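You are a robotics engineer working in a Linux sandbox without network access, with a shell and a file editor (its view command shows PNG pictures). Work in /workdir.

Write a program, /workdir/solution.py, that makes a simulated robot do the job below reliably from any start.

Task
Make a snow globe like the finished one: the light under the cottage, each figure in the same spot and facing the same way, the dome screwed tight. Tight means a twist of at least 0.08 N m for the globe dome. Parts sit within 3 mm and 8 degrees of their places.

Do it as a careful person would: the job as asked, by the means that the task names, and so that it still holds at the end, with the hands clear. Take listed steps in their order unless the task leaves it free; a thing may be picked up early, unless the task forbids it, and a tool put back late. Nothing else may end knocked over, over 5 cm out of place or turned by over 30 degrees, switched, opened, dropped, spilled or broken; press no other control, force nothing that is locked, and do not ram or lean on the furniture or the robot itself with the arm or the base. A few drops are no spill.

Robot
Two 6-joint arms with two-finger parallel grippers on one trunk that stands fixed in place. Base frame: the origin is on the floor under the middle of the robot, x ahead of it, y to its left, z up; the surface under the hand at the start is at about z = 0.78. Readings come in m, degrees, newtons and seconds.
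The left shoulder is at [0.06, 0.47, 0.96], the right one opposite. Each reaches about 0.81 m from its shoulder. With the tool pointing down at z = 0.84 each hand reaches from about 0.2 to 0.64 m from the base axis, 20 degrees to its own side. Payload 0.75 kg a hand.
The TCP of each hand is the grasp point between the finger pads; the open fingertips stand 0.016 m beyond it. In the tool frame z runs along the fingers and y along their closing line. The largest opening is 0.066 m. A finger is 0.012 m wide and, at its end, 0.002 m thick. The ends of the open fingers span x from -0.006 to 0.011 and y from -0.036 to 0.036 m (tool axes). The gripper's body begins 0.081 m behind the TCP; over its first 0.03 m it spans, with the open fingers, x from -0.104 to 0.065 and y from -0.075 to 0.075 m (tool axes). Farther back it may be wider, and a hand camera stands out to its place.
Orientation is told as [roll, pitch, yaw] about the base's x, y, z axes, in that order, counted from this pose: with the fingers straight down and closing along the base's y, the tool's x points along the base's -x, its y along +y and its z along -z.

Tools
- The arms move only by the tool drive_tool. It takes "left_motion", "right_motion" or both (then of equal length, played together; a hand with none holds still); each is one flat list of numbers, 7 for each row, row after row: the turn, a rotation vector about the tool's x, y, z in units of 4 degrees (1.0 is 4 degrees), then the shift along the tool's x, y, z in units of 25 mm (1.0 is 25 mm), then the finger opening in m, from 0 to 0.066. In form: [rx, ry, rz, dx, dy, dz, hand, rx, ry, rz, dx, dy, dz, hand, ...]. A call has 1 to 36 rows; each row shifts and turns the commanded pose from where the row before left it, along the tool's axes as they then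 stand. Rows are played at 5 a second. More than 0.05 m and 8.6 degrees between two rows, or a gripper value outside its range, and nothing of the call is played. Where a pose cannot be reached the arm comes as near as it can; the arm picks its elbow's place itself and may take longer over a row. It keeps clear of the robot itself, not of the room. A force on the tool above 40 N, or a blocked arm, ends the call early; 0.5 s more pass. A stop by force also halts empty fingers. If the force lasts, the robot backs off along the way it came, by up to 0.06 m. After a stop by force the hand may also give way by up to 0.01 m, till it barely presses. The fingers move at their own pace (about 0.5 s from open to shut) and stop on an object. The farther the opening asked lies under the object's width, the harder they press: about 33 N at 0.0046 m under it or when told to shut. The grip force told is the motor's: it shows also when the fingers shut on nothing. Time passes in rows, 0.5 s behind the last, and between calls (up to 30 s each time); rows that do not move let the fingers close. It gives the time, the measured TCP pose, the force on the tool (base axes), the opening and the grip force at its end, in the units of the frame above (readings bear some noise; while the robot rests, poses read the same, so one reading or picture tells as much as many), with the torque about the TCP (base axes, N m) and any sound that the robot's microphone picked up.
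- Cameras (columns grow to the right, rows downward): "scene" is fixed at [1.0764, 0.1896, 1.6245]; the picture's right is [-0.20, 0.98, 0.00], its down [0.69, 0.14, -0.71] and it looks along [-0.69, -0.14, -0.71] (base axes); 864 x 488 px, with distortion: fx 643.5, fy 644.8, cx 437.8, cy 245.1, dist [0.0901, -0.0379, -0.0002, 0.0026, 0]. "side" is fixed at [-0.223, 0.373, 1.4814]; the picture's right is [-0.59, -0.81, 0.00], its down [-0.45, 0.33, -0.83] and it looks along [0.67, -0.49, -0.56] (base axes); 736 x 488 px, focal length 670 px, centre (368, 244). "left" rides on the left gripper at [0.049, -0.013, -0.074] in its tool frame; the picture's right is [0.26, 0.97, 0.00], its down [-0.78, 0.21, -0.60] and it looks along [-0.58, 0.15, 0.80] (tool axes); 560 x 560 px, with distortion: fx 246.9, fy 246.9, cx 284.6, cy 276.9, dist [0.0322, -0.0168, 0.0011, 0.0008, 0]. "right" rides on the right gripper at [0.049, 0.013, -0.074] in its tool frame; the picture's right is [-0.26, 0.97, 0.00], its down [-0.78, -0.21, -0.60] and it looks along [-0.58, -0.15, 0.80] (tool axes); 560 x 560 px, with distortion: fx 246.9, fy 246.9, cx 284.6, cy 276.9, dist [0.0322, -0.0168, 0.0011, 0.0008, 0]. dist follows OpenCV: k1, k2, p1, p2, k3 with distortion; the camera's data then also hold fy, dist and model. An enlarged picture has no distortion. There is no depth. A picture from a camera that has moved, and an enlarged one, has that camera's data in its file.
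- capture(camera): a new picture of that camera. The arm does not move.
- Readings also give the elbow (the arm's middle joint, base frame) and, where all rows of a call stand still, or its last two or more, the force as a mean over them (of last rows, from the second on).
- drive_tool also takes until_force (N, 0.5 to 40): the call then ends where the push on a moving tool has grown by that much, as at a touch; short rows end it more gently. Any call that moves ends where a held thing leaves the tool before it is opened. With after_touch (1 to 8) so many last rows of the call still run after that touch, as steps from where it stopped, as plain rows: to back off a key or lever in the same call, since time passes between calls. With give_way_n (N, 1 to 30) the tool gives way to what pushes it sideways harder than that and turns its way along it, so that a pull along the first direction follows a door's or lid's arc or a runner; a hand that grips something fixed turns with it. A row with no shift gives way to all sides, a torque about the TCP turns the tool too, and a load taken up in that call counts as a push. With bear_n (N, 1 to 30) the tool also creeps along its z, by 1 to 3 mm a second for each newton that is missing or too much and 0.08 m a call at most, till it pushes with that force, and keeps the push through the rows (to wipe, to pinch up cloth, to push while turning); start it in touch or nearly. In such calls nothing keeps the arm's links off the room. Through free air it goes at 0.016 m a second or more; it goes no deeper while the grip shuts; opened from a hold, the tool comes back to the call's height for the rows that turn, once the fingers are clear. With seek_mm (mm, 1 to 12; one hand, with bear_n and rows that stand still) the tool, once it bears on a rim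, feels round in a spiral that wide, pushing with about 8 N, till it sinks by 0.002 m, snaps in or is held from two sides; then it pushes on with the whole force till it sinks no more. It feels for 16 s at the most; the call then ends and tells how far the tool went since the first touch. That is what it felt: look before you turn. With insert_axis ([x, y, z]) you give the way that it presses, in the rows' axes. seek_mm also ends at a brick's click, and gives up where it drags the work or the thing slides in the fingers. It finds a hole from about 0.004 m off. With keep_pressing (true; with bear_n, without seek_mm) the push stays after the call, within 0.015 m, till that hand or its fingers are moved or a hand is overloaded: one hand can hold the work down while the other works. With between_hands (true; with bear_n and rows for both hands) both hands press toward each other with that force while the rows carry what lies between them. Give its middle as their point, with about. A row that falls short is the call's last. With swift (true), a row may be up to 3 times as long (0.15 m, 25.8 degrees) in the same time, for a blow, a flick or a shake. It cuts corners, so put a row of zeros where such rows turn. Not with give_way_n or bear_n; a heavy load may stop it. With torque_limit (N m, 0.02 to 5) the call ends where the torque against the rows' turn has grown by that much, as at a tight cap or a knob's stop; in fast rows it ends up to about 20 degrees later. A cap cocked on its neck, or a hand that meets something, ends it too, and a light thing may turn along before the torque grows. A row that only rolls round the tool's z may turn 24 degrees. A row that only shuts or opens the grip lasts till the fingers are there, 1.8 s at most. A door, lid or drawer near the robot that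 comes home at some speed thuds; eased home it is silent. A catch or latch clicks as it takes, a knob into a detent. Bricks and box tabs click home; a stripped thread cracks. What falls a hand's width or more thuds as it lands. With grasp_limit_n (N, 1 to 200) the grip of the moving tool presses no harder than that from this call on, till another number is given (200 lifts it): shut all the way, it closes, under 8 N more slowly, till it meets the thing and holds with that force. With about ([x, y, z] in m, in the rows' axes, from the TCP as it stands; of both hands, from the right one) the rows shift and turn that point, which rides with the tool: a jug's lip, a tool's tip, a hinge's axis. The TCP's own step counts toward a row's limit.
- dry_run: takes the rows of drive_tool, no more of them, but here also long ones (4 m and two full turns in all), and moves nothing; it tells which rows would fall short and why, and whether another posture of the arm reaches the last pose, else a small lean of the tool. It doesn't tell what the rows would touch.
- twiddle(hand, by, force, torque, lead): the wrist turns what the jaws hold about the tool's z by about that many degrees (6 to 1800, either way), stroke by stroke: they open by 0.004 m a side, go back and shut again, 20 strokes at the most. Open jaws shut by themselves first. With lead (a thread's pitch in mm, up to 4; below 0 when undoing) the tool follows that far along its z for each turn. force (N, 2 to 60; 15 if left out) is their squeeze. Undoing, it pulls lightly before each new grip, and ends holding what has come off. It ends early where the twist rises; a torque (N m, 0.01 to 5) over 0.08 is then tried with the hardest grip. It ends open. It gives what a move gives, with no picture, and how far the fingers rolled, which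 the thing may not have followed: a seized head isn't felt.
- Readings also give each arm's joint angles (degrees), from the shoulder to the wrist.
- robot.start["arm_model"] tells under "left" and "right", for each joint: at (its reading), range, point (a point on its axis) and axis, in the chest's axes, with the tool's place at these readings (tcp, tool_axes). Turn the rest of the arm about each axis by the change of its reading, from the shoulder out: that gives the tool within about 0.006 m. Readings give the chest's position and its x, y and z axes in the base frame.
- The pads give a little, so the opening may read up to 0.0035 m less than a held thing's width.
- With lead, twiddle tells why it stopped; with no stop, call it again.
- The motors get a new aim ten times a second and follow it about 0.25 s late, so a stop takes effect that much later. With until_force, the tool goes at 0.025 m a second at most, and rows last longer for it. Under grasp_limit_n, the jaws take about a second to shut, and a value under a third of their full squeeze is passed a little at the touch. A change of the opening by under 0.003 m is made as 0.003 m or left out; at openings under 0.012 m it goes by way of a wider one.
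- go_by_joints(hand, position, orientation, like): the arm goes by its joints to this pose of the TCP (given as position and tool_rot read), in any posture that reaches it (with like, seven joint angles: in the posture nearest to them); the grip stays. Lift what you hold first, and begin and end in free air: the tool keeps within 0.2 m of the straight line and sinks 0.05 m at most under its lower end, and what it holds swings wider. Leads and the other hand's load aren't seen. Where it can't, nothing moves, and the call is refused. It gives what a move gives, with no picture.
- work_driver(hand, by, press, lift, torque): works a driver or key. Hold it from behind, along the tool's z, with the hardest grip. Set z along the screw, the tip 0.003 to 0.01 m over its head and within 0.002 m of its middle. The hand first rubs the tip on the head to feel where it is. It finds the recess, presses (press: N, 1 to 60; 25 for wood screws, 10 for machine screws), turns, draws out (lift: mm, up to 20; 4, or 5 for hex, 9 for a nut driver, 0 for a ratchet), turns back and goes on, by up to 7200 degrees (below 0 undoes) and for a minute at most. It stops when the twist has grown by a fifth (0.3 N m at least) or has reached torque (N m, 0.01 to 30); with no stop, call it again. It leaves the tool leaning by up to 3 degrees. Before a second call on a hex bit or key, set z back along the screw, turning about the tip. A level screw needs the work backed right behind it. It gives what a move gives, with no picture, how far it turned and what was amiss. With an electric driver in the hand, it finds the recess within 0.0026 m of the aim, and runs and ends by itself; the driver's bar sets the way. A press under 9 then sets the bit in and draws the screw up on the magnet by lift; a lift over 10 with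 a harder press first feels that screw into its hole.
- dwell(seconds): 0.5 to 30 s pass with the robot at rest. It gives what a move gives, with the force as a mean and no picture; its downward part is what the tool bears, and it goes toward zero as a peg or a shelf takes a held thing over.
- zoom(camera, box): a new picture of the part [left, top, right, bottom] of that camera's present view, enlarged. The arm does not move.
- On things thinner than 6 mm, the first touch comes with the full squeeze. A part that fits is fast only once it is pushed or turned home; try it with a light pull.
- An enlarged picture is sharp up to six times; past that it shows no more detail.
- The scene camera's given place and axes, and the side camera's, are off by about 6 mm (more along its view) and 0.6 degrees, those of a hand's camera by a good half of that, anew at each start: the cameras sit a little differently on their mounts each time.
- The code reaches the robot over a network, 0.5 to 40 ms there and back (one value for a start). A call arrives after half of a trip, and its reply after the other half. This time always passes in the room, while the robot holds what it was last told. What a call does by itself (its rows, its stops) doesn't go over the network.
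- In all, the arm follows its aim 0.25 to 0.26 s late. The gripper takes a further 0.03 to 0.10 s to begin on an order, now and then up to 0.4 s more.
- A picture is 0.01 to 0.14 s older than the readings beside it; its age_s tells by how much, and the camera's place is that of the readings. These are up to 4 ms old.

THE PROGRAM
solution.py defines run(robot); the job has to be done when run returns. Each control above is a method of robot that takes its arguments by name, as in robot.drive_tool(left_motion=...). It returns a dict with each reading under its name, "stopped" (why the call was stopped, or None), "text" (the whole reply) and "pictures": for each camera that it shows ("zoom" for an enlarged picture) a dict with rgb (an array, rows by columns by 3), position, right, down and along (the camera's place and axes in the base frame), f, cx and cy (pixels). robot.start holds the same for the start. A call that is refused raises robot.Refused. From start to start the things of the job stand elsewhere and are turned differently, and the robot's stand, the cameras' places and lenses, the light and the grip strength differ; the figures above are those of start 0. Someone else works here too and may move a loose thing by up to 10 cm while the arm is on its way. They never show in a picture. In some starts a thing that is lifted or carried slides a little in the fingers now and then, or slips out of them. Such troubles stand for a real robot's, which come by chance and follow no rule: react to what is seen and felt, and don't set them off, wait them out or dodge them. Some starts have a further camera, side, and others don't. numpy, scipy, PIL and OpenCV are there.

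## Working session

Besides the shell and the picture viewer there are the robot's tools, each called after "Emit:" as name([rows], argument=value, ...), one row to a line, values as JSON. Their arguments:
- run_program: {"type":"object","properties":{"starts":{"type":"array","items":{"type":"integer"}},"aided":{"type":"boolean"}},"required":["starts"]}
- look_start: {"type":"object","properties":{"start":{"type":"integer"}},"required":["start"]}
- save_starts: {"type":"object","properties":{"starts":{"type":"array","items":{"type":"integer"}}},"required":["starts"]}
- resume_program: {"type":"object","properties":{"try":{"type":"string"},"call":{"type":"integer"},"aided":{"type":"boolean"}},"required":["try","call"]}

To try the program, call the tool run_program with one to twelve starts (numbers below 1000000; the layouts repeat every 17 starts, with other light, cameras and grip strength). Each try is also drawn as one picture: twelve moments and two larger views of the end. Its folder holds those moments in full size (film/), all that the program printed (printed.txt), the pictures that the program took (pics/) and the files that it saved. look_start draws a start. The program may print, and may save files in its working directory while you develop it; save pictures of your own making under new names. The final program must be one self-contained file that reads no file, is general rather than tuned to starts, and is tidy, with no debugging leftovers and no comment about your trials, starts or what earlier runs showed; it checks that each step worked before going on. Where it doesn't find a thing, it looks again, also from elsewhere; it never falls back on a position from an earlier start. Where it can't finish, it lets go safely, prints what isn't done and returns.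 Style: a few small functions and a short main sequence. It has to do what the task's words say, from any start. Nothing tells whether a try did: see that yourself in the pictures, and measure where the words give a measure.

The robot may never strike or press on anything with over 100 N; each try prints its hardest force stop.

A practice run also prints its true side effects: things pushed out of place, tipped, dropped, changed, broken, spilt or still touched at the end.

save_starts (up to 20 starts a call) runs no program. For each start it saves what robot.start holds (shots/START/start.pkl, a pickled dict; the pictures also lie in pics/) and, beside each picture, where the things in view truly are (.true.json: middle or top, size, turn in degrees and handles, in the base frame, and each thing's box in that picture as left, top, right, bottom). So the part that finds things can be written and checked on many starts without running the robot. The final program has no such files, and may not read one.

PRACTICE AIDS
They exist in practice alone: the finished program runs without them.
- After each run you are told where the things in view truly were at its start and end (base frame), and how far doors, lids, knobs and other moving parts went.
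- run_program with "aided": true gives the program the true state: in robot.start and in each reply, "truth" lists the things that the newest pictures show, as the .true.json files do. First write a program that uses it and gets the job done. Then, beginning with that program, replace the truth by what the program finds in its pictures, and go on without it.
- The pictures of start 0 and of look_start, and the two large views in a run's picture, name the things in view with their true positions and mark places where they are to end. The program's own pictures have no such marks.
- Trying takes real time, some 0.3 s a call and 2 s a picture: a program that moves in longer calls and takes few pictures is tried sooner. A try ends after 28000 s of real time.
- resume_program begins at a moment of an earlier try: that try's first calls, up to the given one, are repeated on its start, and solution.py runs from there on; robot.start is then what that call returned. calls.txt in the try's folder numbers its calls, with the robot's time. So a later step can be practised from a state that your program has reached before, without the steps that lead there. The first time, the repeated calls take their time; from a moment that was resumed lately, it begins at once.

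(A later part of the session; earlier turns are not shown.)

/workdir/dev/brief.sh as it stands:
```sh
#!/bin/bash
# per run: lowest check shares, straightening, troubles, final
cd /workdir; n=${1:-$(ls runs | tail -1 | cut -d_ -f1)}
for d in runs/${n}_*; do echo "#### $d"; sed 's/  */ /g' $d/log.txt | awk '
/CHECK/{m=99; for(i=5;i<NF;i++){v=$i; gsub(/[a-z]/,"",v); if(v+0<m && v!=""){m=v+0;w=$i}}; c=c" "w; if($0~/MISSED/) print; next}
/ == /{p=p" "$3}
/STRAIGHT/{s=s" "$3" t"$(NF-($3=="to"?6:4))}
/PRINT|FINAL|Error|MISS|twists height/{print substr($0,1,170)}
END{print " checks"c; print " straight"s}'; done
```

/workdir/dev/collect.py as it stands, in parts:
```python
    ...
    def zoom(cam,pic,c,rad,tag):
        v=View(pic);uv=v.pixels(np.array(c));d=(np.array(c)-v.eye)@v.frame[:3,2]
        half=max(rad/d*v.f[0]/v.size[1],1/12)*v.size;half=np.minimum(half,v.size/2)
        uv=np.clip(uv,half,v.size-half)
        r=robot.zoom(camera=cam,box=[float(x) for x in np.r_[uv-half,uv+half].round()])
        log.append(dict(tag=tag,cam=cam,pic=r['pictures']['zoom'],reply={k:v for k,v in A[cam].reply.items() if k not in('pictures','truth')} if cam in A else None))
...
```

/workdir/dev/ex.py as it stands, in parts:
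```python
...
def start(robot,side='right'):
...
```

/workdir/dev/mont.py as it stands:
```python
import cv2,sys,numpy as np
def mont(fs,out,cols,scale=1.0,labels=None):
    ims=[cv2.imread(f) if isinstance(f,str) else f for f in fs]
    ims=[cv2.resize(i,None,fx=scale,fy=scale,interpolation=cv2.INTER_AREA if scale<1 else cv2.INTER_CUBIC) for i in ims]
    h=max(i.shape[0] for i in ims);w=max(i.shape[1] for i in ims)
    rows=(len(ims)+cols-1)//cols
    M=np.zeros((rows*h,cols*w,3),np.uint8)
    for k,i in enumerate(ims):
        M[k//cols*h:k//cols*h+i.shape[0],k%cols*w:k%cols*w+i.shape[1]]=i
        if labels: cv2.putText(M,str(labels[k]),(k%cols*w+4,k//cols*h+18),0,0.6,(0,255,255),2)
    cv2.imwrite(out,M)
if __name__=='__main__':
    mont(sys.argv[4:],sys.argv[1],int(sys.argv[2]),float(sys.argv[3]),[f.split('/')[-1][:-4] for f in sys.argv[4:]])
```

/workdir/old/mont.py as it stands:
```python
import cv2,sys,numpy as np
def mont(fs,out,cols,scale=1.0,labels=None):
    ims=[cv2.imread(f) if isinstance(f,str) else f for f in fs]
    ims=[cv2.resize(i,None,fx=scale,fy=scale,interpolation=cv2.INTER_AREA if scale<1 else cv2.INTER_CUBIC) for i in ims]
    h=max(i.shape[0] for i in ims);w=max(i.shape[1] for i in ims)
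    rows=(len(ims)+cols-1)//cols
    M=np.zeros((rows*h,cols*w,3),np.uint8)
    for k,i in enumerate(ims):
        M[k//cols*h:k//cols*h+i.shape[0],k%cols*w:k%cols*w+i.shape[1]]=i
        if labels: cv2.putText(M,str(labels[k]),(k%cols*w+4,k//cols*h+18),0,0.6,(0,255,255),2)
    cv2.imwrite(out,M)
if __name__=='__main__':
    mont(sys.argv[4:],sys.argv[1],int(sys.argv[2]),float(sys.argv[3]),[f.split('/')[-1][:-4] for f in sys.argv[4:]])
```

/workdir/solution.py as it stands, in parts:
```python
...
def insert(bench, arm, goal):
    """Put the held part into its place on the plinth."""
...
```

View /workdir/dev/m1.png

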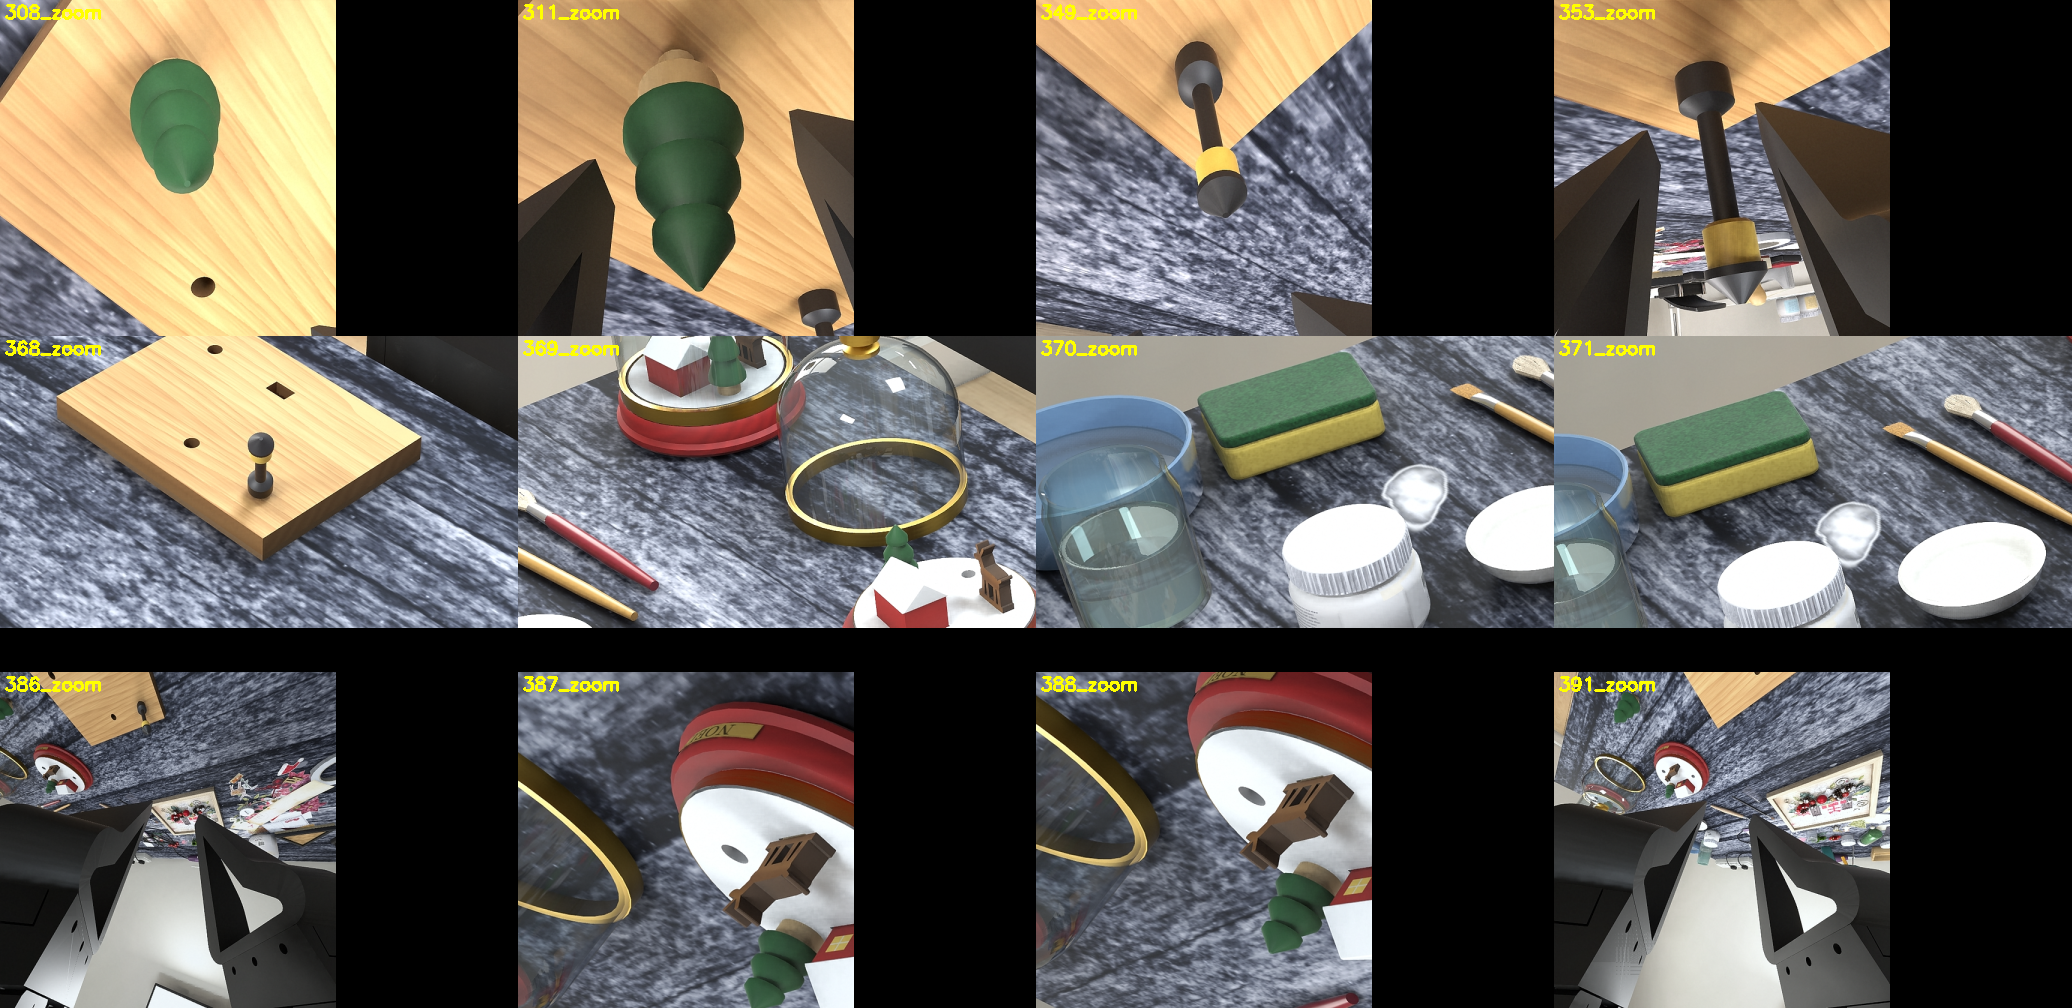

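View /workdir/dev/m2.png

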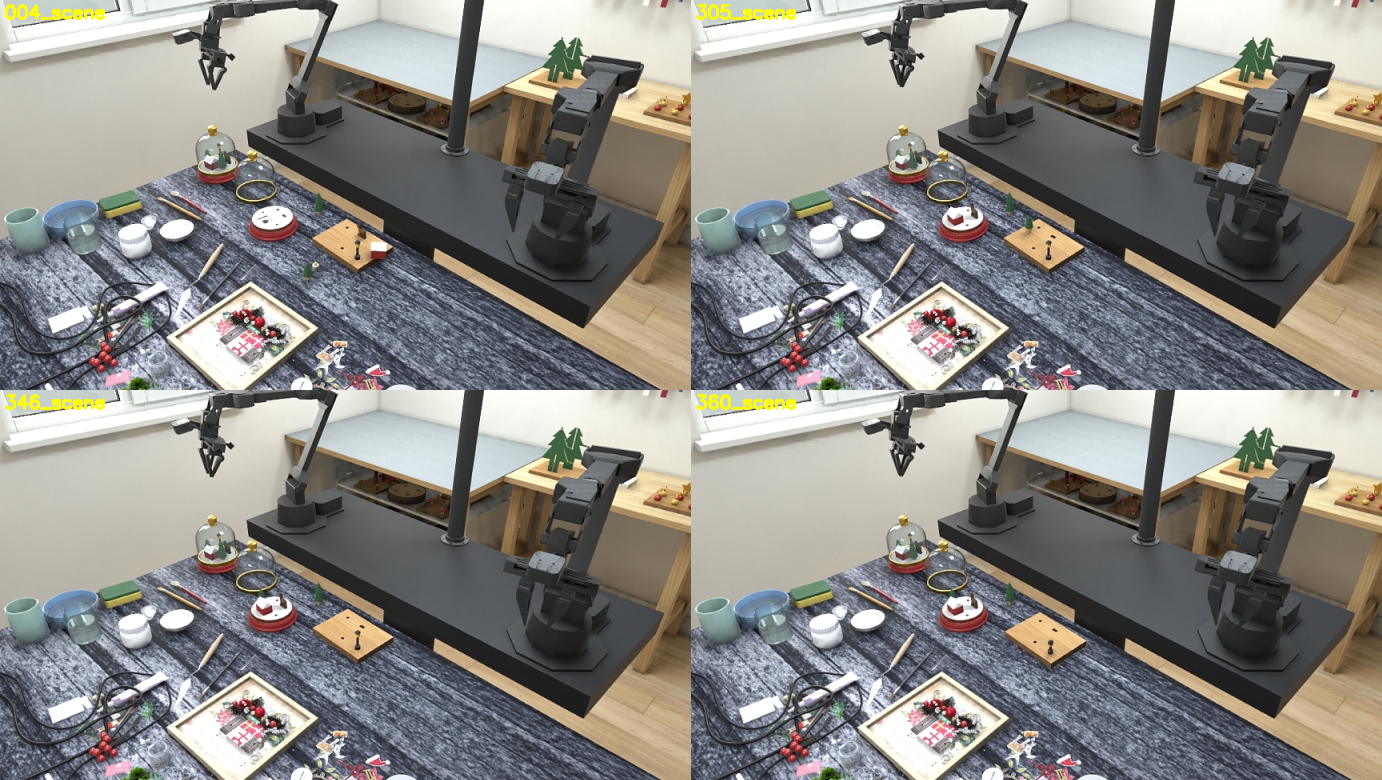

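```bash
cd /workdir; cat > dev/peek.py <<'E'
import sys; sys.path.insert(0,'/workdir/dev')
import numpy as np, cv2
def run(robot):
    s=robot.start
    print({k:v for k,v in s.items() if k.startswith('right') or k=='time'}); print(s.get('text','')[:400])
    r=robot.capture(camera='right'); a=r['pictures']['right']['rgb']
    for t in r.get('truth',[]):
        if 'lantern' in t['name'] or 'board' in t['name']: print({k:t[k] for k in ('name','centre','yaw','tilt')})
    b=robot.zoom(camera='scene',box=[340,220,540,350])['pictures']['zoom']['rgb']
    c=robot.capture(camera='side')['pictures']['side']['rgb']
    h=488; im=np.hstack([cv2.resize(x,(x.shape[1]*h//x.shape[0],h)) for x in (a,b,c)])
    cv2.imwrite('peek.png',im[...,::-1])
E
cp dev/peek.py solution.py
```

```text
(no output)
```

Emit:
resume_program(try="096_start336", call=311, aided=true)

```text
start 336: the program ran to its end; ended at 593 s after 3 calls; force stops 0; side effects: none; picture: runs/097_start336/film.png
truly, at the start (base frame, m): globe plinth middle [0.426, -0.14, 0.798], turned -96.0 degrees; button light middle [0.461, 0.07, 0.792], turned 81.0 degrees; toy cottage middle [0.326, 0.154, 0.816], turned -50.0 degrees; tall fir middle [0.297, -0.098, 0.818], turned 131.0 degrees; small fir middle [0.499, 0.086, 0.807], turned -79.0 degrees; toy deer middle [0.3, 0.071, 0.81], turned -91.0 degrees; toy lantern middle [0.372, 0.125, 0.819], turned -91.0 degrees; globe dome middle [0.352, -0.317, 0.85], turned 123.0 degrees; figure board middle [0.335, 0.071, 0.788], turned -91.0 degrees; clear wrapper middle [0.587, -0.028, 0.785], its own corners [[0.553, -0.024, 0.78], [0.561, -0.048, 0.78], [0.62, -0.025, 0.78], [0.615, -0.011, 0.781]], 72% lying open; paste spatula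 middle [0.676, -0.106, 0.787], turned -147.0 degrees; fox card middle [0.579, 0.277, 0.781], turned -48.0 degrees; fine paintbrush middle [0.65, -0.05, 0.783], turned 23.0 degrees; small sorting dish middle [0.625, -0.29, 0.793], turned -90.0 degrees; frosted paper sprig middle [0.604, 0.301, 0.78], turned 45.0 degrees; soft dusting brush middle [0.524, -0.41, 0.785], turned -87.0 degrees
truly, at the end (base frame, m): globe plinth middle [0.43, -0.139, 0.798], turned -97.0 degrees; button light middle [0.452, -0.142, 0.817], turned 160.0 degrees; toy cottage middle [0.452, -0.141, 0.832], turned -97.0 degrees; tall fir middle [0.297, -0.098, 0.818], turned 131.0 degrees; small fir middle [0.434, -0.176, 0.833], turned -25.0 degrees; toy deer middle [0.404, -0.122, 0.83], turned -96.0 degrees; toy lantern middle [0.372, 0.125, 0.819], turned -92.0 degrees; globe dome middle [0.352, -0.317, 0.85], turned 123.0 degrees; figure board middle [0.335, 0.071, 0.788], turned -92.0 degrees; clear wrapper middle [0.587, -0.028, 0.785], its own corners [[0.553, -0.024, 0.78], [0.561, -0.048, 0.78], [0.62, -0.025, 0.78], [0.615, -0.011, 0.781]], 72% lying open; fox card middle [0.579, 0.277, 0.781], turned -48.0 degrees; frosted paper sprig middle [0.604, 0.301, 0.78], turned 45.0 degrees; paper deer cutout middle [0.627, 0.282, 0.781], turned 23.0 degrees; paper leaf middle [0.636, 0.285, 0.78], turned 85.0 degrees; fine paintbrush middle [0.65, -0.05, 0.783], turned 23.0 degrees; paper hat cutout middle [0.576, 0.378, 0.781], turned 101.0 degrees
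{'time': 592.9, 'right_position': [0.3597, 0.125, 0.8274], 'right_tool_rot': [-4.9, -39.1, 64.2], 'right_ft_force': [2.3, 3.6, 4.3], 'right_torque': [-0.27, 0.16, -0.06], 'right_grip_width': 0.0254, 'right_finger_force': 0.1, 'right_joint angles': [64.9, 50.1, 0.0, 64.5, -11.8, 26.9, 11.1], 'right_elbow': [0.1737, -0.227, 1.107]}
2.79 times; it has an f, cx and cy of its own
{'name': 'toy lantern', 'centre': [0.372, 0.125, 0.819], 'yaw': -92.0, 'tilt': 0}
{'name': 'figure board', 'centre': [0.335, 0.071, 0.788], 'yaw': -92.0, 'tilt': 0}
```

Emit:
resume_program(try="096_start336", call=313, aided=true)

```text
start 336: the program ran to its end; ended at 596 s after 3 calls; force stops 0; side effects: none; picture: runs/098_start336/film.png
truly, at the start (base frame, m): globe plinth middle [0.426, -0.14, 0.798], turned -96.0 degrees; button light middle [0.461, 0.07, 0.792], turned 81.0 degrees; toy cottage middle [0.326, 0.154, 0.816], turned -50.0 degrees; tall fir middle [0.297, -0.098, 0.818], turned 131.0 degrees; small fir middle [0.499, 0.086, 0.807], turned -79.0 degrees; toy deer middle [0.3, 0.071, 0.81], turned -91.0 degrees; toy lantern middle [0.372, 0.125, 0.819], turned -91.0 degrees; globe dome middle [0.352, -0.317, 0.85], turned 123.0 degrees; figure board middle [0.335, 0.071, 0.788], turned -91.0 degrees; clear wrapper middle [0.587, -0.028, 0.785], its own corners [[0.553, -0.024, 0.78], [0.561, -0.048, 0.78], [0.62, -0.025, 0.78], [0.615, -0.011, 0.781]], 72% lying open; paste spatula middle [0.676, -0.106, 0.787], turned -147.0 degrees; fox card middle [0.579, 0.277, 0.781], turned -48.0 degrees; fine paintbrush middle [0.65, -0.05, 0.783], turned 23.0 degrees; small sorting dish middle [0.625, -0.29, 0.793], turned -90.0 degrees; frosted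 paper sprig middle [0.604, 0.301, 0.78], turned 45.0 degrees; soft dusting brush middle [0.524, -0.41, 0.785], turned -87.0 degrees
truly, at the end (base frame, m): globe plinth middle [0.43, -0.139, 0.798], turned -97.0 degrees; toy cottage middle [0.452, -0.141, 0.832], turned -97.0 degrees; tall fir middle [0.297, -0.098, 0.818], turned 131.0 degrees; small fir middle [0.434, -0.176, 0.833], turned -25.0 degrees; toy deer middle [0.404, -0.122, 0.83], turned -96.0 degrees; toy lantern middle [0.387, 0.147, 0.82], turned -104.0 degrees; globe dome middle [0.352, -0.317, 0.85], turned 123.0 degrees; figure board middle [0.343, 0.085, 0.788], turned -92.0 degrees; clear wrapper middle [0.587, -0.028, 0.785], its own corners [[0.553, -0.024, 0.78], [0.561, -0.048, 0.78], [0.62, -0.025, 0.78], [0.615, -0.011, 0.781]], 72% lying open; fox card middle [0.579, 0.277, 0.781], turned -48.0 degrees; frosted paper sprig middle [0.604, 0.301, 0.78], turned 45.0 degrees; paper deer cutout middle [0.627, 0.282, 0.781], turned 23.0 degrees; paper leaf middle [0.636, 0.285, 0.78], turned 85.0 degrees; fine paintbrush middle [0.65, -0.05, 0.783], turned 23.0 degrees; paper hat cutout middle [0.576, 0.378, 0.781], turned 101.0 degrees; Christmas frame middle [0.707, 0.122, 0.794], turned -86.0 degrees
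{'time': 595.9, 'right_position': [0.3578, 0.1273, 0.8168], 'right_tool_rot': [-4.6, -39.5, 64.6], 'right_ft_force': [2.5, 4.1, 4.0], 'right_mean force': [2.06, 4.44, 4.7], 'right_torque': [-0.27, 0.12, -0.03], 'right_grip_width': 0.0, 'right_finger_force': 23.8, 'right_joint angles': [64.9, 51.1, 0.0, 64.9, -11.3, 25.0, 10.5], 'right_elbow': [0.1747, -0.225, 1.102], "right joints allow a turn about the tool's z of": [160.0, -180.0]}
time: 595.9
left_position: [0.3239, 0.5191, 1.0631]
left_tool_rot: [-0.3, -15.9, 9.9]
left_ft_force: [0.5, 0.7, 0.3]
left_mean force: [0.95, 0.2, -0.13]
left_torque: [-0.01, 0.03, 0.04]
left_grip_width: 0.0333
left_finger_force: 0.1
left_joint angles: [-10.9, -27.6, 0.0, 117.2, 0.5, 74.5, -1.1]
left_elbow: [-0.0251, 0.4538, 1.253]
right_position: [0.3578, 0.1273, 0.8168]
right_tool_rot: [-4.6, -39
{'name': 'toy lantern', 'centre': [0.387, 0.147, 0.82], 'yaw': -104.0, 'tilt': 23}
{'name': 'figure board', 'centre': [0.343, 0.085, 0.788], 'yaw': -92.0, 'tilt': 0}
```

```bash
cd /workdir; cp dev/core.py solution.py; ls -d runs/09[789]*
```

```text
runs/097_start336
runs/098_start336
```

```bash
cd /workdir; python3 dev/mont.py dev/m1.png 1 0.9 runs/097_start336/peek.png runs/098_start336/peek.png
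```

```text
(no output)
```

View /workdir/dev/m1.png

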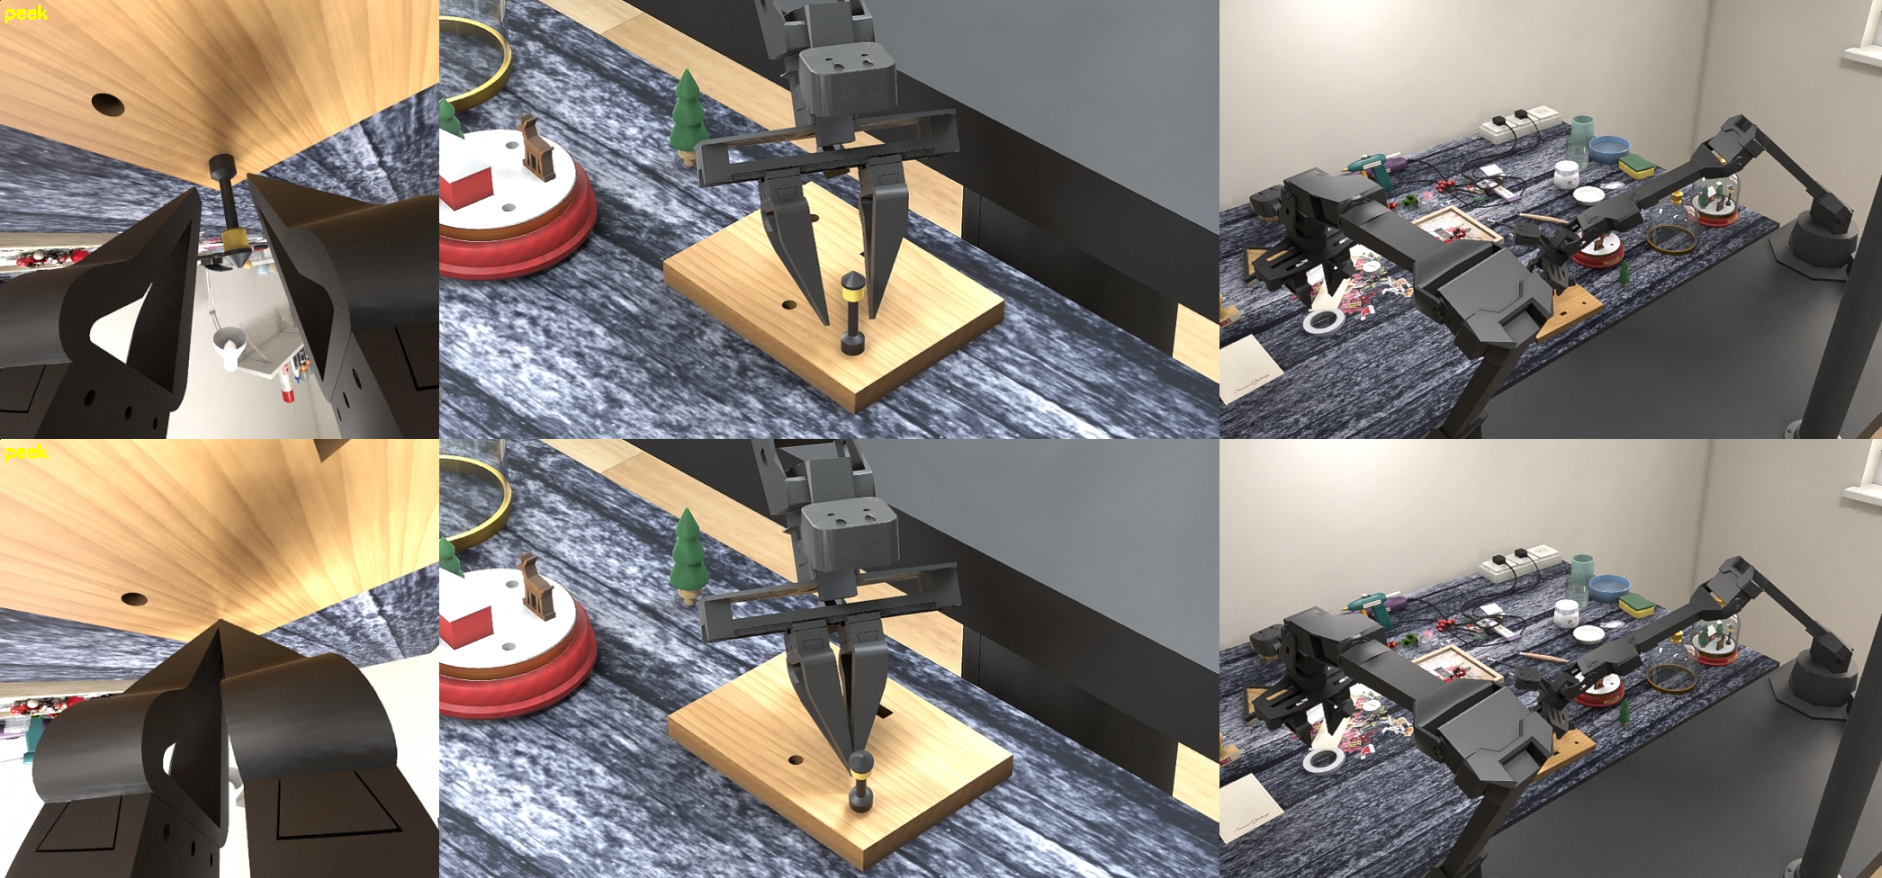

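```bash
cd /workdir; cat dev/full.py; cp dev/full.py solution.py
```

```text
import sys
sys.path.insert(0,'/workdir/dev')
import harness
run=harness.run
```

Emit:
run_program(starts=[335,336], aided=true)

```text
start 335: the program ran to its end; ended at 939 s after 562 calls; force stops 0; side effects: none; picture: runs/099_start335/film.png
truly, at the start (base frame, m): globe plinth middle [0.46, -0.079, 0.798], turned 8.0 degrees; button light middle [0.303, 0.031, 0.808], turned -103.0 degrees; toy cottage middle [0.255, 0.011, 0.8], turned 74.0 degrees; tall fir middle [0.477, 0.057, 0.818], turned 110.0 degrees; small fir middle [0.269, -0.08, 0.807], turned -53.0 degrees; toy deer middle [0.323, 0.111, 0.81], turned -91.0 degrees; toy lantern middle [0.394, 0.165, 0.819], turned -91.0 degrees; globe dome middle [0.362, -0.251, 0.85], turned 10.0 degrees; figure board middle [0.358, 0.111, 0.788], turned -91.0 degrees; clear wrapper middle [0.587, 0.022, 0.785], its own corners [[0.553, 0.026, 0.78], [0.561, 0.001, 0.78], [0.62, 0.025, 0.78], [0.615, 0.039, 0.781]], 72% lying open; finished snow globe middle [0.407, -0.422, 0.863], turned -81.0 degrees; fox card middle [0.579, 0.327, 0.781], turned -48.0 degrees; fine paintbrush middle [0.65, 0.0, 0.783], turned 23.0 degrees; paste spatula middle [0.676, -0.056, 0.787], turned -147.0 degrees; soft dusting brush middle [0.524, -0.36, 0.785], turned -87.0 degrees; frosted paper sprig middle [0.604, 0.351, 0.78], turned 45.0 degrees
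truly, at the end (base frame, m): globe plinth middle [0.462, -0.099, 0.798], turned 25.0 degrees; button light middle [0.454, -0.08, 0.817], turned -50.0 degrees; toy cottage middle [0.454, -0.08, 0.832], turned 25.0 degrees; tall fir middle [0.427, -0.107, 0.844], turned 100.0 degrees; small fir middle [0.492, -0.077, 0.833], turned -49.0 degrees; toy deer middle [0.463, -0.13, 0.83], turned 25.0 degrees; toy lantern middle [0.495, -0.117, 0.839], turned -146.0 degrees; globe dome middle [0.462, -0.099, 0.876], turned 101.0 degrees; finished snow globe middle [0.407, -0.422, 0.863], turned -81.0 degrees; soft dusting brush middle [0.524, -0.36, 0.785], turned -87.0 degrees; paper hat cutout middle [0.576, 0.428, 0.781], turned 101.0 degrees; foam tape roll middle [0.599, 0.509, 0.785], turned -90.0 degrees; flat paintbrush middle [0.559, -0.35, 0.785], turned -82.0 degrees; plywood sledge shape middle [0.611, 0.442, 0.783], turned 70.0 degrees; paper poinsettia middle [0.614, 0.445, 0.78], turned 63.0 degrees; greeting card middle [0.58, 0.68, 0.78], turned -84.0 degrees
Trying again: the light cannot be brought to its place by either hand
Trying again: the light cannot be brought to its place by either hand
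The snow globe is finished.

start 336: the program ran to its end; ended at 832 s after 459 calls; force stops 0; side effects: none; picture: runs/099_start336/film.png
truly, at the start (base frame, m): globe plinth middle [0.426, -0.14, 0.798], turned -96.0 degrees; button light middle [0.461, 0.07, 0.792], turned 81.0 degrees; toy cottage middle [0.326, 0.154, 0.816], turned -50.0 degrees; tall fir middle [0.297, -0.098, 0.818], turned 131.0 degrees; small fir middle [0.499, 0.086, 0.807], turned -79.0 degrees; toy deer middle [0.3, 0.071, 0.81], turned -91.0 degrees; toy lantern middle [0.372, 0.125, 0.819], turned -91.0 degrees; globe dome middle [0.352, -0.317, 0.85], turned 123.0 degrees; figure board middle [0.335, 0.071, 0.788], turned -91.0 degrees; clear wrapper middle [0.587, -0.028, 0.785], its own corners [[0.553, -0.024, 0.78], [0.561, -0.048, 0.78], [0.62, -0.025, 0.78], [0.615, -0.011, 0.781]], 72% lying open; paste spatula middle [0.676, -0.106, 0.787], turned -147.0 degrees; fox card middle [0.579, 0.277, 0.781], turned -48.0 degrees; fine paintbrush middle [0.65, -0.05, 0.783], turned 23.0 degrees; small sorting dish middle [0.625, -0.29, 0.793], turned -90.0 degrees; frosted paper sprig middle [0.604, 0.301, 0.78], turned 45.0 degrees; soft dusting brush middle [0.524, -0.41, 0.785], turned -87.0 degrees
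truly, at the end (base frame, m): globe plinth middle [0.427, -0.143, 0.798], turned -103.0 degrees; button light middle [0.449, -0.147, 0.817], turned 2.0 degrees; toy cottage middle [0.449, -0.148, 0.832], turned -103.0 degrees; tall fir middle [0.444, -0.11, 0.844], turned 60.0 degrees; small fir middle [0.427, -0.179, 0.833], turned -16.0 degrees; toy deer middle [0.404, -0.124, 0.83], turned -103.0 degrees; toy lantern middle [0.394, -0.157, 0.839], turned -148.0 degrees; globe dome middle [0.427, -0.143, 0.876], turned 54.0 degrees; finished snow globe middle [0.367, -0.493, 0.863], turned -85.0 degrees; soft dusting brush middle [0.524, -0.41, 0.785], turned -87.0 degrees; flat paintbrush middle [0.559, -0.4, 0.785], turned -82.0 degrees; foam tape roll middle [0.599, 0.46, 0.785], turned -90.0 degrees; greeting card middle [0.58, 0.63, 0.78], turned -84.0 degrees; paper hat cutout middle [0.576, 0.378, 0.781], turned 101.0 degrees; plywood sledge shape middle [0.611, 0.392, 0.783], turned 70.0 degrees; paper poinsettia middle [0.614, 0.395, 0.78], turned 63.0 degrees
The snow globe is finished.
```

```bash
cd /workdir; cp dev/core.py solution.py; dev/brief.sh 099 | cut -c1-200 | head -50
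```

```text
#### runs/099_start335
 31 SURVEY v11 sam 55 0.417,-0.430,0 y1 | pli 67 0.470,-0.084,0 y8 | dom 64 0.372,-0.257,0 | boa 85 0.366,0.107,0 y89 | cot 92 0.264,0.006,0 y74 | tal 89 0.486,0.052,0 | 
 31 PRINT Trying again: the light cannot be brought to its place by either hand
 50 SURVEY v13 lig MISS43 | lig 46 0.292,0.042,0
 50 PRINT Trying again: the light cannot be brought to its place by either hand
 87 SURVEY v17 lig MISS44 | lig MISS36 | lig MISS32 | lig 90 0.303,0.047,16
 131 SURVEY v23 lig MISS44 | lig MISS44 | lig MISS32 | lig 90 0.315,0.033,16
 929 twists height -0.9
 934 PRINT The snow globe is finished.
 934 FINAL lig ok cot ok tal ok sma ok dee ok lan ok dom ok plinth [0.462, -0.099] 25.0
 checks lig80 lig0 lig0 lig0 lig0 lig0 lig0 lig0 lig0 lig0
 straight from t1 to t1
#### runs/099_start336
 822 twists height 0.5
 829 PRINT The snow globe is finished.
 829 FINAL lig ok cot ok tal ok sma ok dee ok lan ok dom ok plinth [0.427, -0.143] -103.0
 checks lig76 lig76 lig76 lig0 lig0 lig0 lig0 lig0 lig0 lig0
 straight from t1 to t1
```

```bash
cd /workdir; grep -n -A6 "== lantern" runs/099_start336/log.txt | cut -c1-220; for f in runs/0[6-9]*/log.txt; do awk -v f=$f '/== lantern/{l=$0;sub(/.*== lantern/,"",l);sub(/ w .*/,"",l);on=1} /== [^l]|== light/{on=0} on&&/ gap /{g=$0;sub(/.* gap/,"",g); sub(/trim.*/,"",g); print substr(f,6,13),l,g;on=0}' $f; done | sed 's/  */ /g' | tail -70
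```

```text
97:  467 == lantern right lean [40.0 40.0] w 0.014 from [0.353, 0.097, 0.786] to seat 1.5s
98-  476  v67 lantern 0.73 shift [3.6 6.0] [ 0.0  0.0  0.1  0.1 -0.1 -0.1]
99-  486  v68 lantern 0.76 shift [0.5 0.3] [ 0.0  0.0  0.2  0.1 -0.0 -0.2]
100-  489  gap 12.5 F 30.6 miss [-0.0 -0.4 -0.1] trim [0.1 2.5 8.6]
101-  500  v69 plinth 0.72 shift [-2.9 -9.7] held 0.76 moved 1.1,0.5 rel [ 7.7 -1.3 84.0] tilt [ 0.1 -0.2] Fz -2.4 miss [-0.0 -0.4 -0.1] then [  19.9 -282.7  103.8]
102-  507  v70 plinth 0.70 shift [ 0.1 -0.1] held 0.77 moved 0.6,1.3 rel [-0.1  1.4 49.5] tilt [-0.4 -0.9] Fz 6.0 miss [0.7 0.3 4.4] then [0.0 0.0 0.0]
103-  510  v71 plinth 0.57 shift [-0.1 -0.1] held 0.79 moved 0.3,0.6 rel [ 0.3 -0.8 17.3] tilt [-0.5  0.7] Fz 5.1 miss [-0.7  0.3  1.8] then [0.0 0.0 0.0]
068_start305/ left lean [30.0 30.0] 12.3 F 27.2 miss [ 0.1 -0.7 0.9] 
068_start308/ right lean [30.0 30.0] 12.3 F 23.4 miss [-0.9 -0.0 -0.1] 
068_start309/ right lean [30.0 30.0] 12.4 F 33.5 miss [0.3 0.6 0.6] 
068_start310/ right lean [30.0 30.0] 12.5 F 33.0 miss [ 0.7 -0.4 0.4] 
075_start311/ left lean [10.0 10.0] 12.4 F 27.4 miss [-0.2 0.6 0.8] 
075_start311/ right lean [-20.0 -20.0] 12.4 F 27.4 miss [ 0.9 -0.2 0.9] 
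075_start32/l left lean [20.0 20.0] 12.5 F 27.9 miss [-0.1 0.8 1.1] 
075_start32/l right lean [20.0 20.0] 12.6 F 27.8 miss [ 0.3 -0.1 -0.2] 
075_start33/l left lean [30.0 30.0] 12.4 F 33.3 miss [-0.9 -1.3 -0.7] 
075_start33/l right lean [10.0 10.0] 12.2 F 33.3 miss [-1.0 0.7 -0.9] 
075_start33/l left lean [-40.0 50.0] 12.4 F 32.9 miss [-0.8 -0.0 -0.8] 
075_start49/l left lean [10.0 10.0] 12.6 F 33.1 miss [ 0.0 0.1 -1.3] 
075_start49/l right lean [20.0 20.0] 12.3 F 33.0 miss [0.6 0.7 0.4] 
077_start33/l left lean [30.0 30.0] 12.4 F 32.8 miss [-0.9 -1.0 -0.1] 
079_start226/ left lean [20.0 20.0] 12.2 F 32.4 miss [0.6 0.2 0.4] 
079_start226/ right lean [-10.0 -10.0] 12.5 F 33.3 miss [-0.8 0.3 -0.3] 
079_start229/ left lean [10.0 10.0] 12.3 F 26.5 miss [ 0.3 -0.6 0.8] 
079_start229/ right lean [20.0 20.0] 12.6 F 25.9 miss [ 0.6 -0.3 -0.6] 
079_start234/ right lean [40.0 40.0] 12.5 F 25.3 miss [-1.1 -0.1 -0.8] 
079_start49/l right lean [40.0 40.0] 12.3 F 32.7 miss [-0.2 -0.1 0.2] 
081_start317/ left lean [19.0 20.0] 12.3 F 27.9 miss [ 0.2 -0.4 1.1] 
081_start318/ left lean [ 0.0 -0.0] 12.5 F 25.2 miss [-0.6 -0.7 0.4] 
081_start318/ right lean [20.0 20.0] 12.2 F 25.2 miss [0.2 0.3 0.4] 
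095_start2014 left lean [10.0 10.0] 12.5 F 22.9 miss [0.2 0.3 0.8] 
095_start2014 right lean [20.0 20.0] 12.5 F 22.9 miss [-0.8 0.0 -1.1] 
095_start3056 right lean [39.0 40.0] 12.5 F 23.7 miss [ 0.1 -0.5 -1.3] 
099_start335/ left lean [-10.0 -10.0] 12.2 F 33.1 miss [-0.3 0.2 -0.0] 
099_start335/ right lean [-10.0 -10.0] 12.2 F 33.5 miss [0.5 0.0 0.8] 
099_start336/ right lean [40.0 40.0] 12.5 F 30.6 miss [-0.0 -0.4 -0.1] 
```

```bash
cd /workdir; python3 - <<'E'
import re,glob,os
L=[l.split() for l in open('runs/096_start335/calls.txt')]
s=''.join(l[3][0] for l in L)
pics=sorted(os.path.basename(p) for p in glob.glob('runs/096_start335/pics/*.png') if not os.path.basename(p).startswith('000'))
idx={};k=0
for i,c in enumerate(s):
    if c in 'zc': idx[i]=pics[k];k+=1
for m in re.finditer('c[^c]*',s): print(m.start()+1,L[m.start()][1],idx[m.start()][:3],m.group())
E
```

```text
3 9.1 004 czzzzzzzzzzzzzzzzzzzzdzzzd
29 44.8 035 czzzzzzzzzzzdzzzzzd
48 65.2 056 czzzzzzzzzzzdzzzzzdzzzzzddzzddzdzdzzzd
86 109.3 100 czzzzzzzzzzzdzzzzzdzzzzzddzzdzdddzdddddzzddzzdzzdddddzzdzzddddzdd
151 200.5 174 czdzdzdddzddddddzzddzzdzzddzzdzzddddzdd
190 267.8 218 czddzdzdzzzd
202 288.2 231 czdzdddzddddddzddddddd
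224 341.8 256 czdzddzddddddzzddzzdzzddzzdzzddddzdd
260 403.7 295 czdzddzdddddzzddzzdzzddddzzdzzddddzddd
298 477.4 336 czdzdddzddddddzddddddd
320 528.4 359 czdzdddzddddddzzddzzddzzdddddzzdzzddddzdd
361 607.8 402 czdzddzddddddddzzddzzdzzdddzzdzzddddzdd
400 684.1 443 czdzddzdddddzzddzzddzzdzzddddzzdzzddddzdd
441 776.0 486 cdzdddzdddddddddddddddddzddzddddddddddddddddddzdzdddddddddddddddddzdzdddddddddddddddddzddzdddddddzddzdddddddzddd
553 942.1 601 cz
```

```bash
cd /workdir; sed -n 292,299p runs/096_start335/calls.txt; cat > dev/peek.py <<'E'
import numpy as np, cv2
def run(robot):
    s=robot.start
    print({k:v for k,v in s.items() if k.startswith('right') or k in('time','stopped')})
    ims=[]
    for c in ('right','scene','side'):
        try: ims.append(robot.capture(camera=c)['pictures'][c]['rgb'])
        except robot.Refused: pass
    h=488; im=np.hstack([cv2.resize(x,(x.shape[1]*h//x.shape[0],h)) for x in ims])
    cv2.imwrite('peek.png',im[...,::-1])
E
cp dev/peek.py solution.py
```

```text
292 464.2 s drive_tool
293 465.3 s drive_tool
294 465.3 s zoom
295 469.5 s drive_tool
296 471.2 s drive_tool
297 477.4 s drive_tool
298 477.4 s capture
299 477.7 s zoom
```

Emit:
resume_program(try="096_start335", call=296)

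```text
start 335: the program ran to its end; ended at 471 s after 3 calls; force stops 1, the hardest at 40 N; side effects: none; picture: runs/100_start335/film.png
truly, at the start (base frame, m): globe plinth middle [0.46, -0.079, 0.798], turned 8.0 degrees; button light middle [0.303, 0.031, 0.808], turned -103.0 degrees; toy cottage middle [0.255, 0.011, 0.8], turned 74.0 degrees; tall fir middle [0.477, 0.057, 0.818], turned 110.0 degrees; small fir middle [0.269, -0.08, 0.807], turned -53.0 degrees; toy deer middle [0.323, 0.111, 0.81], turned -91.0 degrees; toy lantern middle [0.394, 0.165, 0.819], turned -91.0 degrees; globe dome middle [0.362, -0.251, 0.85], turned 10.0 degrees; figure board middle [0.358, 0.111, 0.788], turned -91.0 degrees; clear wrapper middle [0.587, 0.022, 0.785], its own corners [[0.553, 0.026, 0.78], [0.561, 0.001, 0.78], [0.62, 0.025, 0.78], [0.615, 0.039, 0.781]], 72% lying open; finished snow globe middle [0.407, -0.422, 0.863], turned -81.0 degrees; fox card middle [0.579, 0.327, 0.781], turned -48.0 degrees; fine paintbrush middle [0.65, 0.0, 0.783], turned 23.0 degrees; paste spatula middle [0.676, -0.056, 0.787], turned -147.0 degrees; soft dusting brush middle [0.524, -0.36, 0.785], turned -87.0 degrees; frosted paper sprig middle [0.604, 0.351, 0.78], turned 45.0 degrees
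truly, at the end (base frame, m): globe plinth middle [0.461, -0.08, 0.798], turned 9.0 degrees; button light middle [0.457, -0.059, 0.817], turned -84.0 degrees; toy cottage middle [0.457, -0.059, 0.832], turned 9.0 degrees; tall fir middle [0.477, 0.057, 0.818], turned 110.0 degrees; small fir middle [0.495, -0.066, 0.833], turned -63.0 degrees; toy deer middle [0.452, -0.109, 0.83], turned 9.0 degrees; toy lantern middle [0.396, 0.163, 0.819], turned -91.0 degrees; globe dome middle [0.362, -0.251, 0.85], turned 10.0 degrees; paste spatula middle [0.676, -0.056, 0.787], turned -147.0 degrees; clear wrapper middle [0.587, 0.022, 0.785], its own corners [[0.553, 0.026, 0.78], [0.561, 0.001, 0.78], [0.62, 0.025, 0.78], [0.615, 0.039, 0.781]], 72% lying open; fine paintbrush middle [0.65, 0.0, 0.783], turned 23.0 degrees; small sorting dish middle [0.625, -0.24, 0.793], turned -90.0 degrees; figure board middle [0.36, 0.108, 0.788], turned -91.0 degrees; snow paint jar lid middle [0.73, -0.25, 0.838], turned -130.0 degrees; flat paintbrush middle [0.559, -0.35, 0.785], turned -82.0 degrees; snow paint jar middle [0.73, -0.25, 0.808], turned -130.0 degrees
{'stopped': 'stopped in row 6 (right hand): the force on the tool passed its limit at 40 N (the readings are from after the stop); the commanded pose is now the measured one', 'time': 471.2, 'right_position': [0.4966, -0.0824, 0.9291], 'right_tool_rot': [0.8, 17.7, 150.9], 'right_ft_force': [-23.5, -25.4, -6.6], 'right_torque': [0.32, -0.16, 0.08], 'right_grip_width': 0.0331, 'right_finger_force': 0.1, 'right_joint angles': [47.5, 50.7, 0.0, 36.3, -17.4, 89.6, -103.7], 'right_elbow': [0.2421, -0.2709, 1.1041], "right joints allow a turn about the tool's z of": [270.0, -70.0]}
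```

```bash
cd /workdir; cp dev/core.py solution.py; cat dev/t63.py; cat dev/ed.py
```

```text
"""replay one survey of a recorded run offline: folder, start, first picture, last picture, done steps"""
import sys,time,core
from emu import *
folder,s,a,z=sys.argv[1],*map(int,sys.argv[2:5]);done=STEPS[:int(sys.argv[5])];name=STEPS[len(done)]
fs=[f[:-4] for f in sorted(glob.glob(f'../runs/{folder}/pics/*.png')) if a<=int(f.split('/')[-1][:3])<=z]
pics=[load(f) for f in fs];log=[dict(pic=p,cam='scene') for p in pics if np.allclose(p['position'],pics[0]['position'])]
scene,look,R=emulator(log);r=R();r.start=pickle.load(open(f'../shots/{s}/start.pkl','rb'));b=Bench(r);b.count(done)
view,look=next(viewpoints(b));full=View(pics[0],b.cast)
sh=[];old=core.examine
def spy(b,n,v,*a):
    r=old(b,n,v,*a)
    if v is not view: sh.append(r[0])
    return r
core.examine=spy
for n in KINDS:
    if n in done: continue
    sh.clear();T=find(b,n,view,look)
    if T is None: print(n,'MISS');continue
    b.things[n]=T;print(n,T[:3,3].round(4),'low',place(T,SHAPES[n].corners)[:,2].min().round(4),'axis',T[:3,2].round(2),'yaw %.0f'%heading(T[:,0]),'share %.2f'%max(sh),'still %.2f'%match(full,b.shapes[n],[T],grid(4*MM,MM),1.4*KINDS[n].grain,b.screens(n,T,full.eye))[0])
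pickle.dump((b.things,done),open('t63.pkl','wb'))
room=b.room(name);holds,widths,poor=grasps(name)
for d in [(0,0),(1,0),(-1,0),(0,1),(0,-1)]:
    T=pose([d[0]*MM,d[1]*MM,0])@b.things[name]
    m=plan(b.arms,room,name,T,b.seat(name),[]);print(d,m and (m.arm.side,m.width,m.goal[:3,3].round(3),m.final),[int(np.isfinite(access(arm,room,name,[T])[0]).sum()) for arm in b.arms])
def sub(p,*pairs):
    p='/workdir/'+p;s=open(p).read()
    for a,b in pairs:
        assert a in s,(p,a);s=s.replace(a,b)
    open(p,'w').write(s)
def cut(p,a,b,new):
    p='/workdir/'+p;s=open(p).read();i=s.index(a);j=s.index(b,i) if b else len(s)
    open(p,'w').write(s[:i]+new+s[j:])
```

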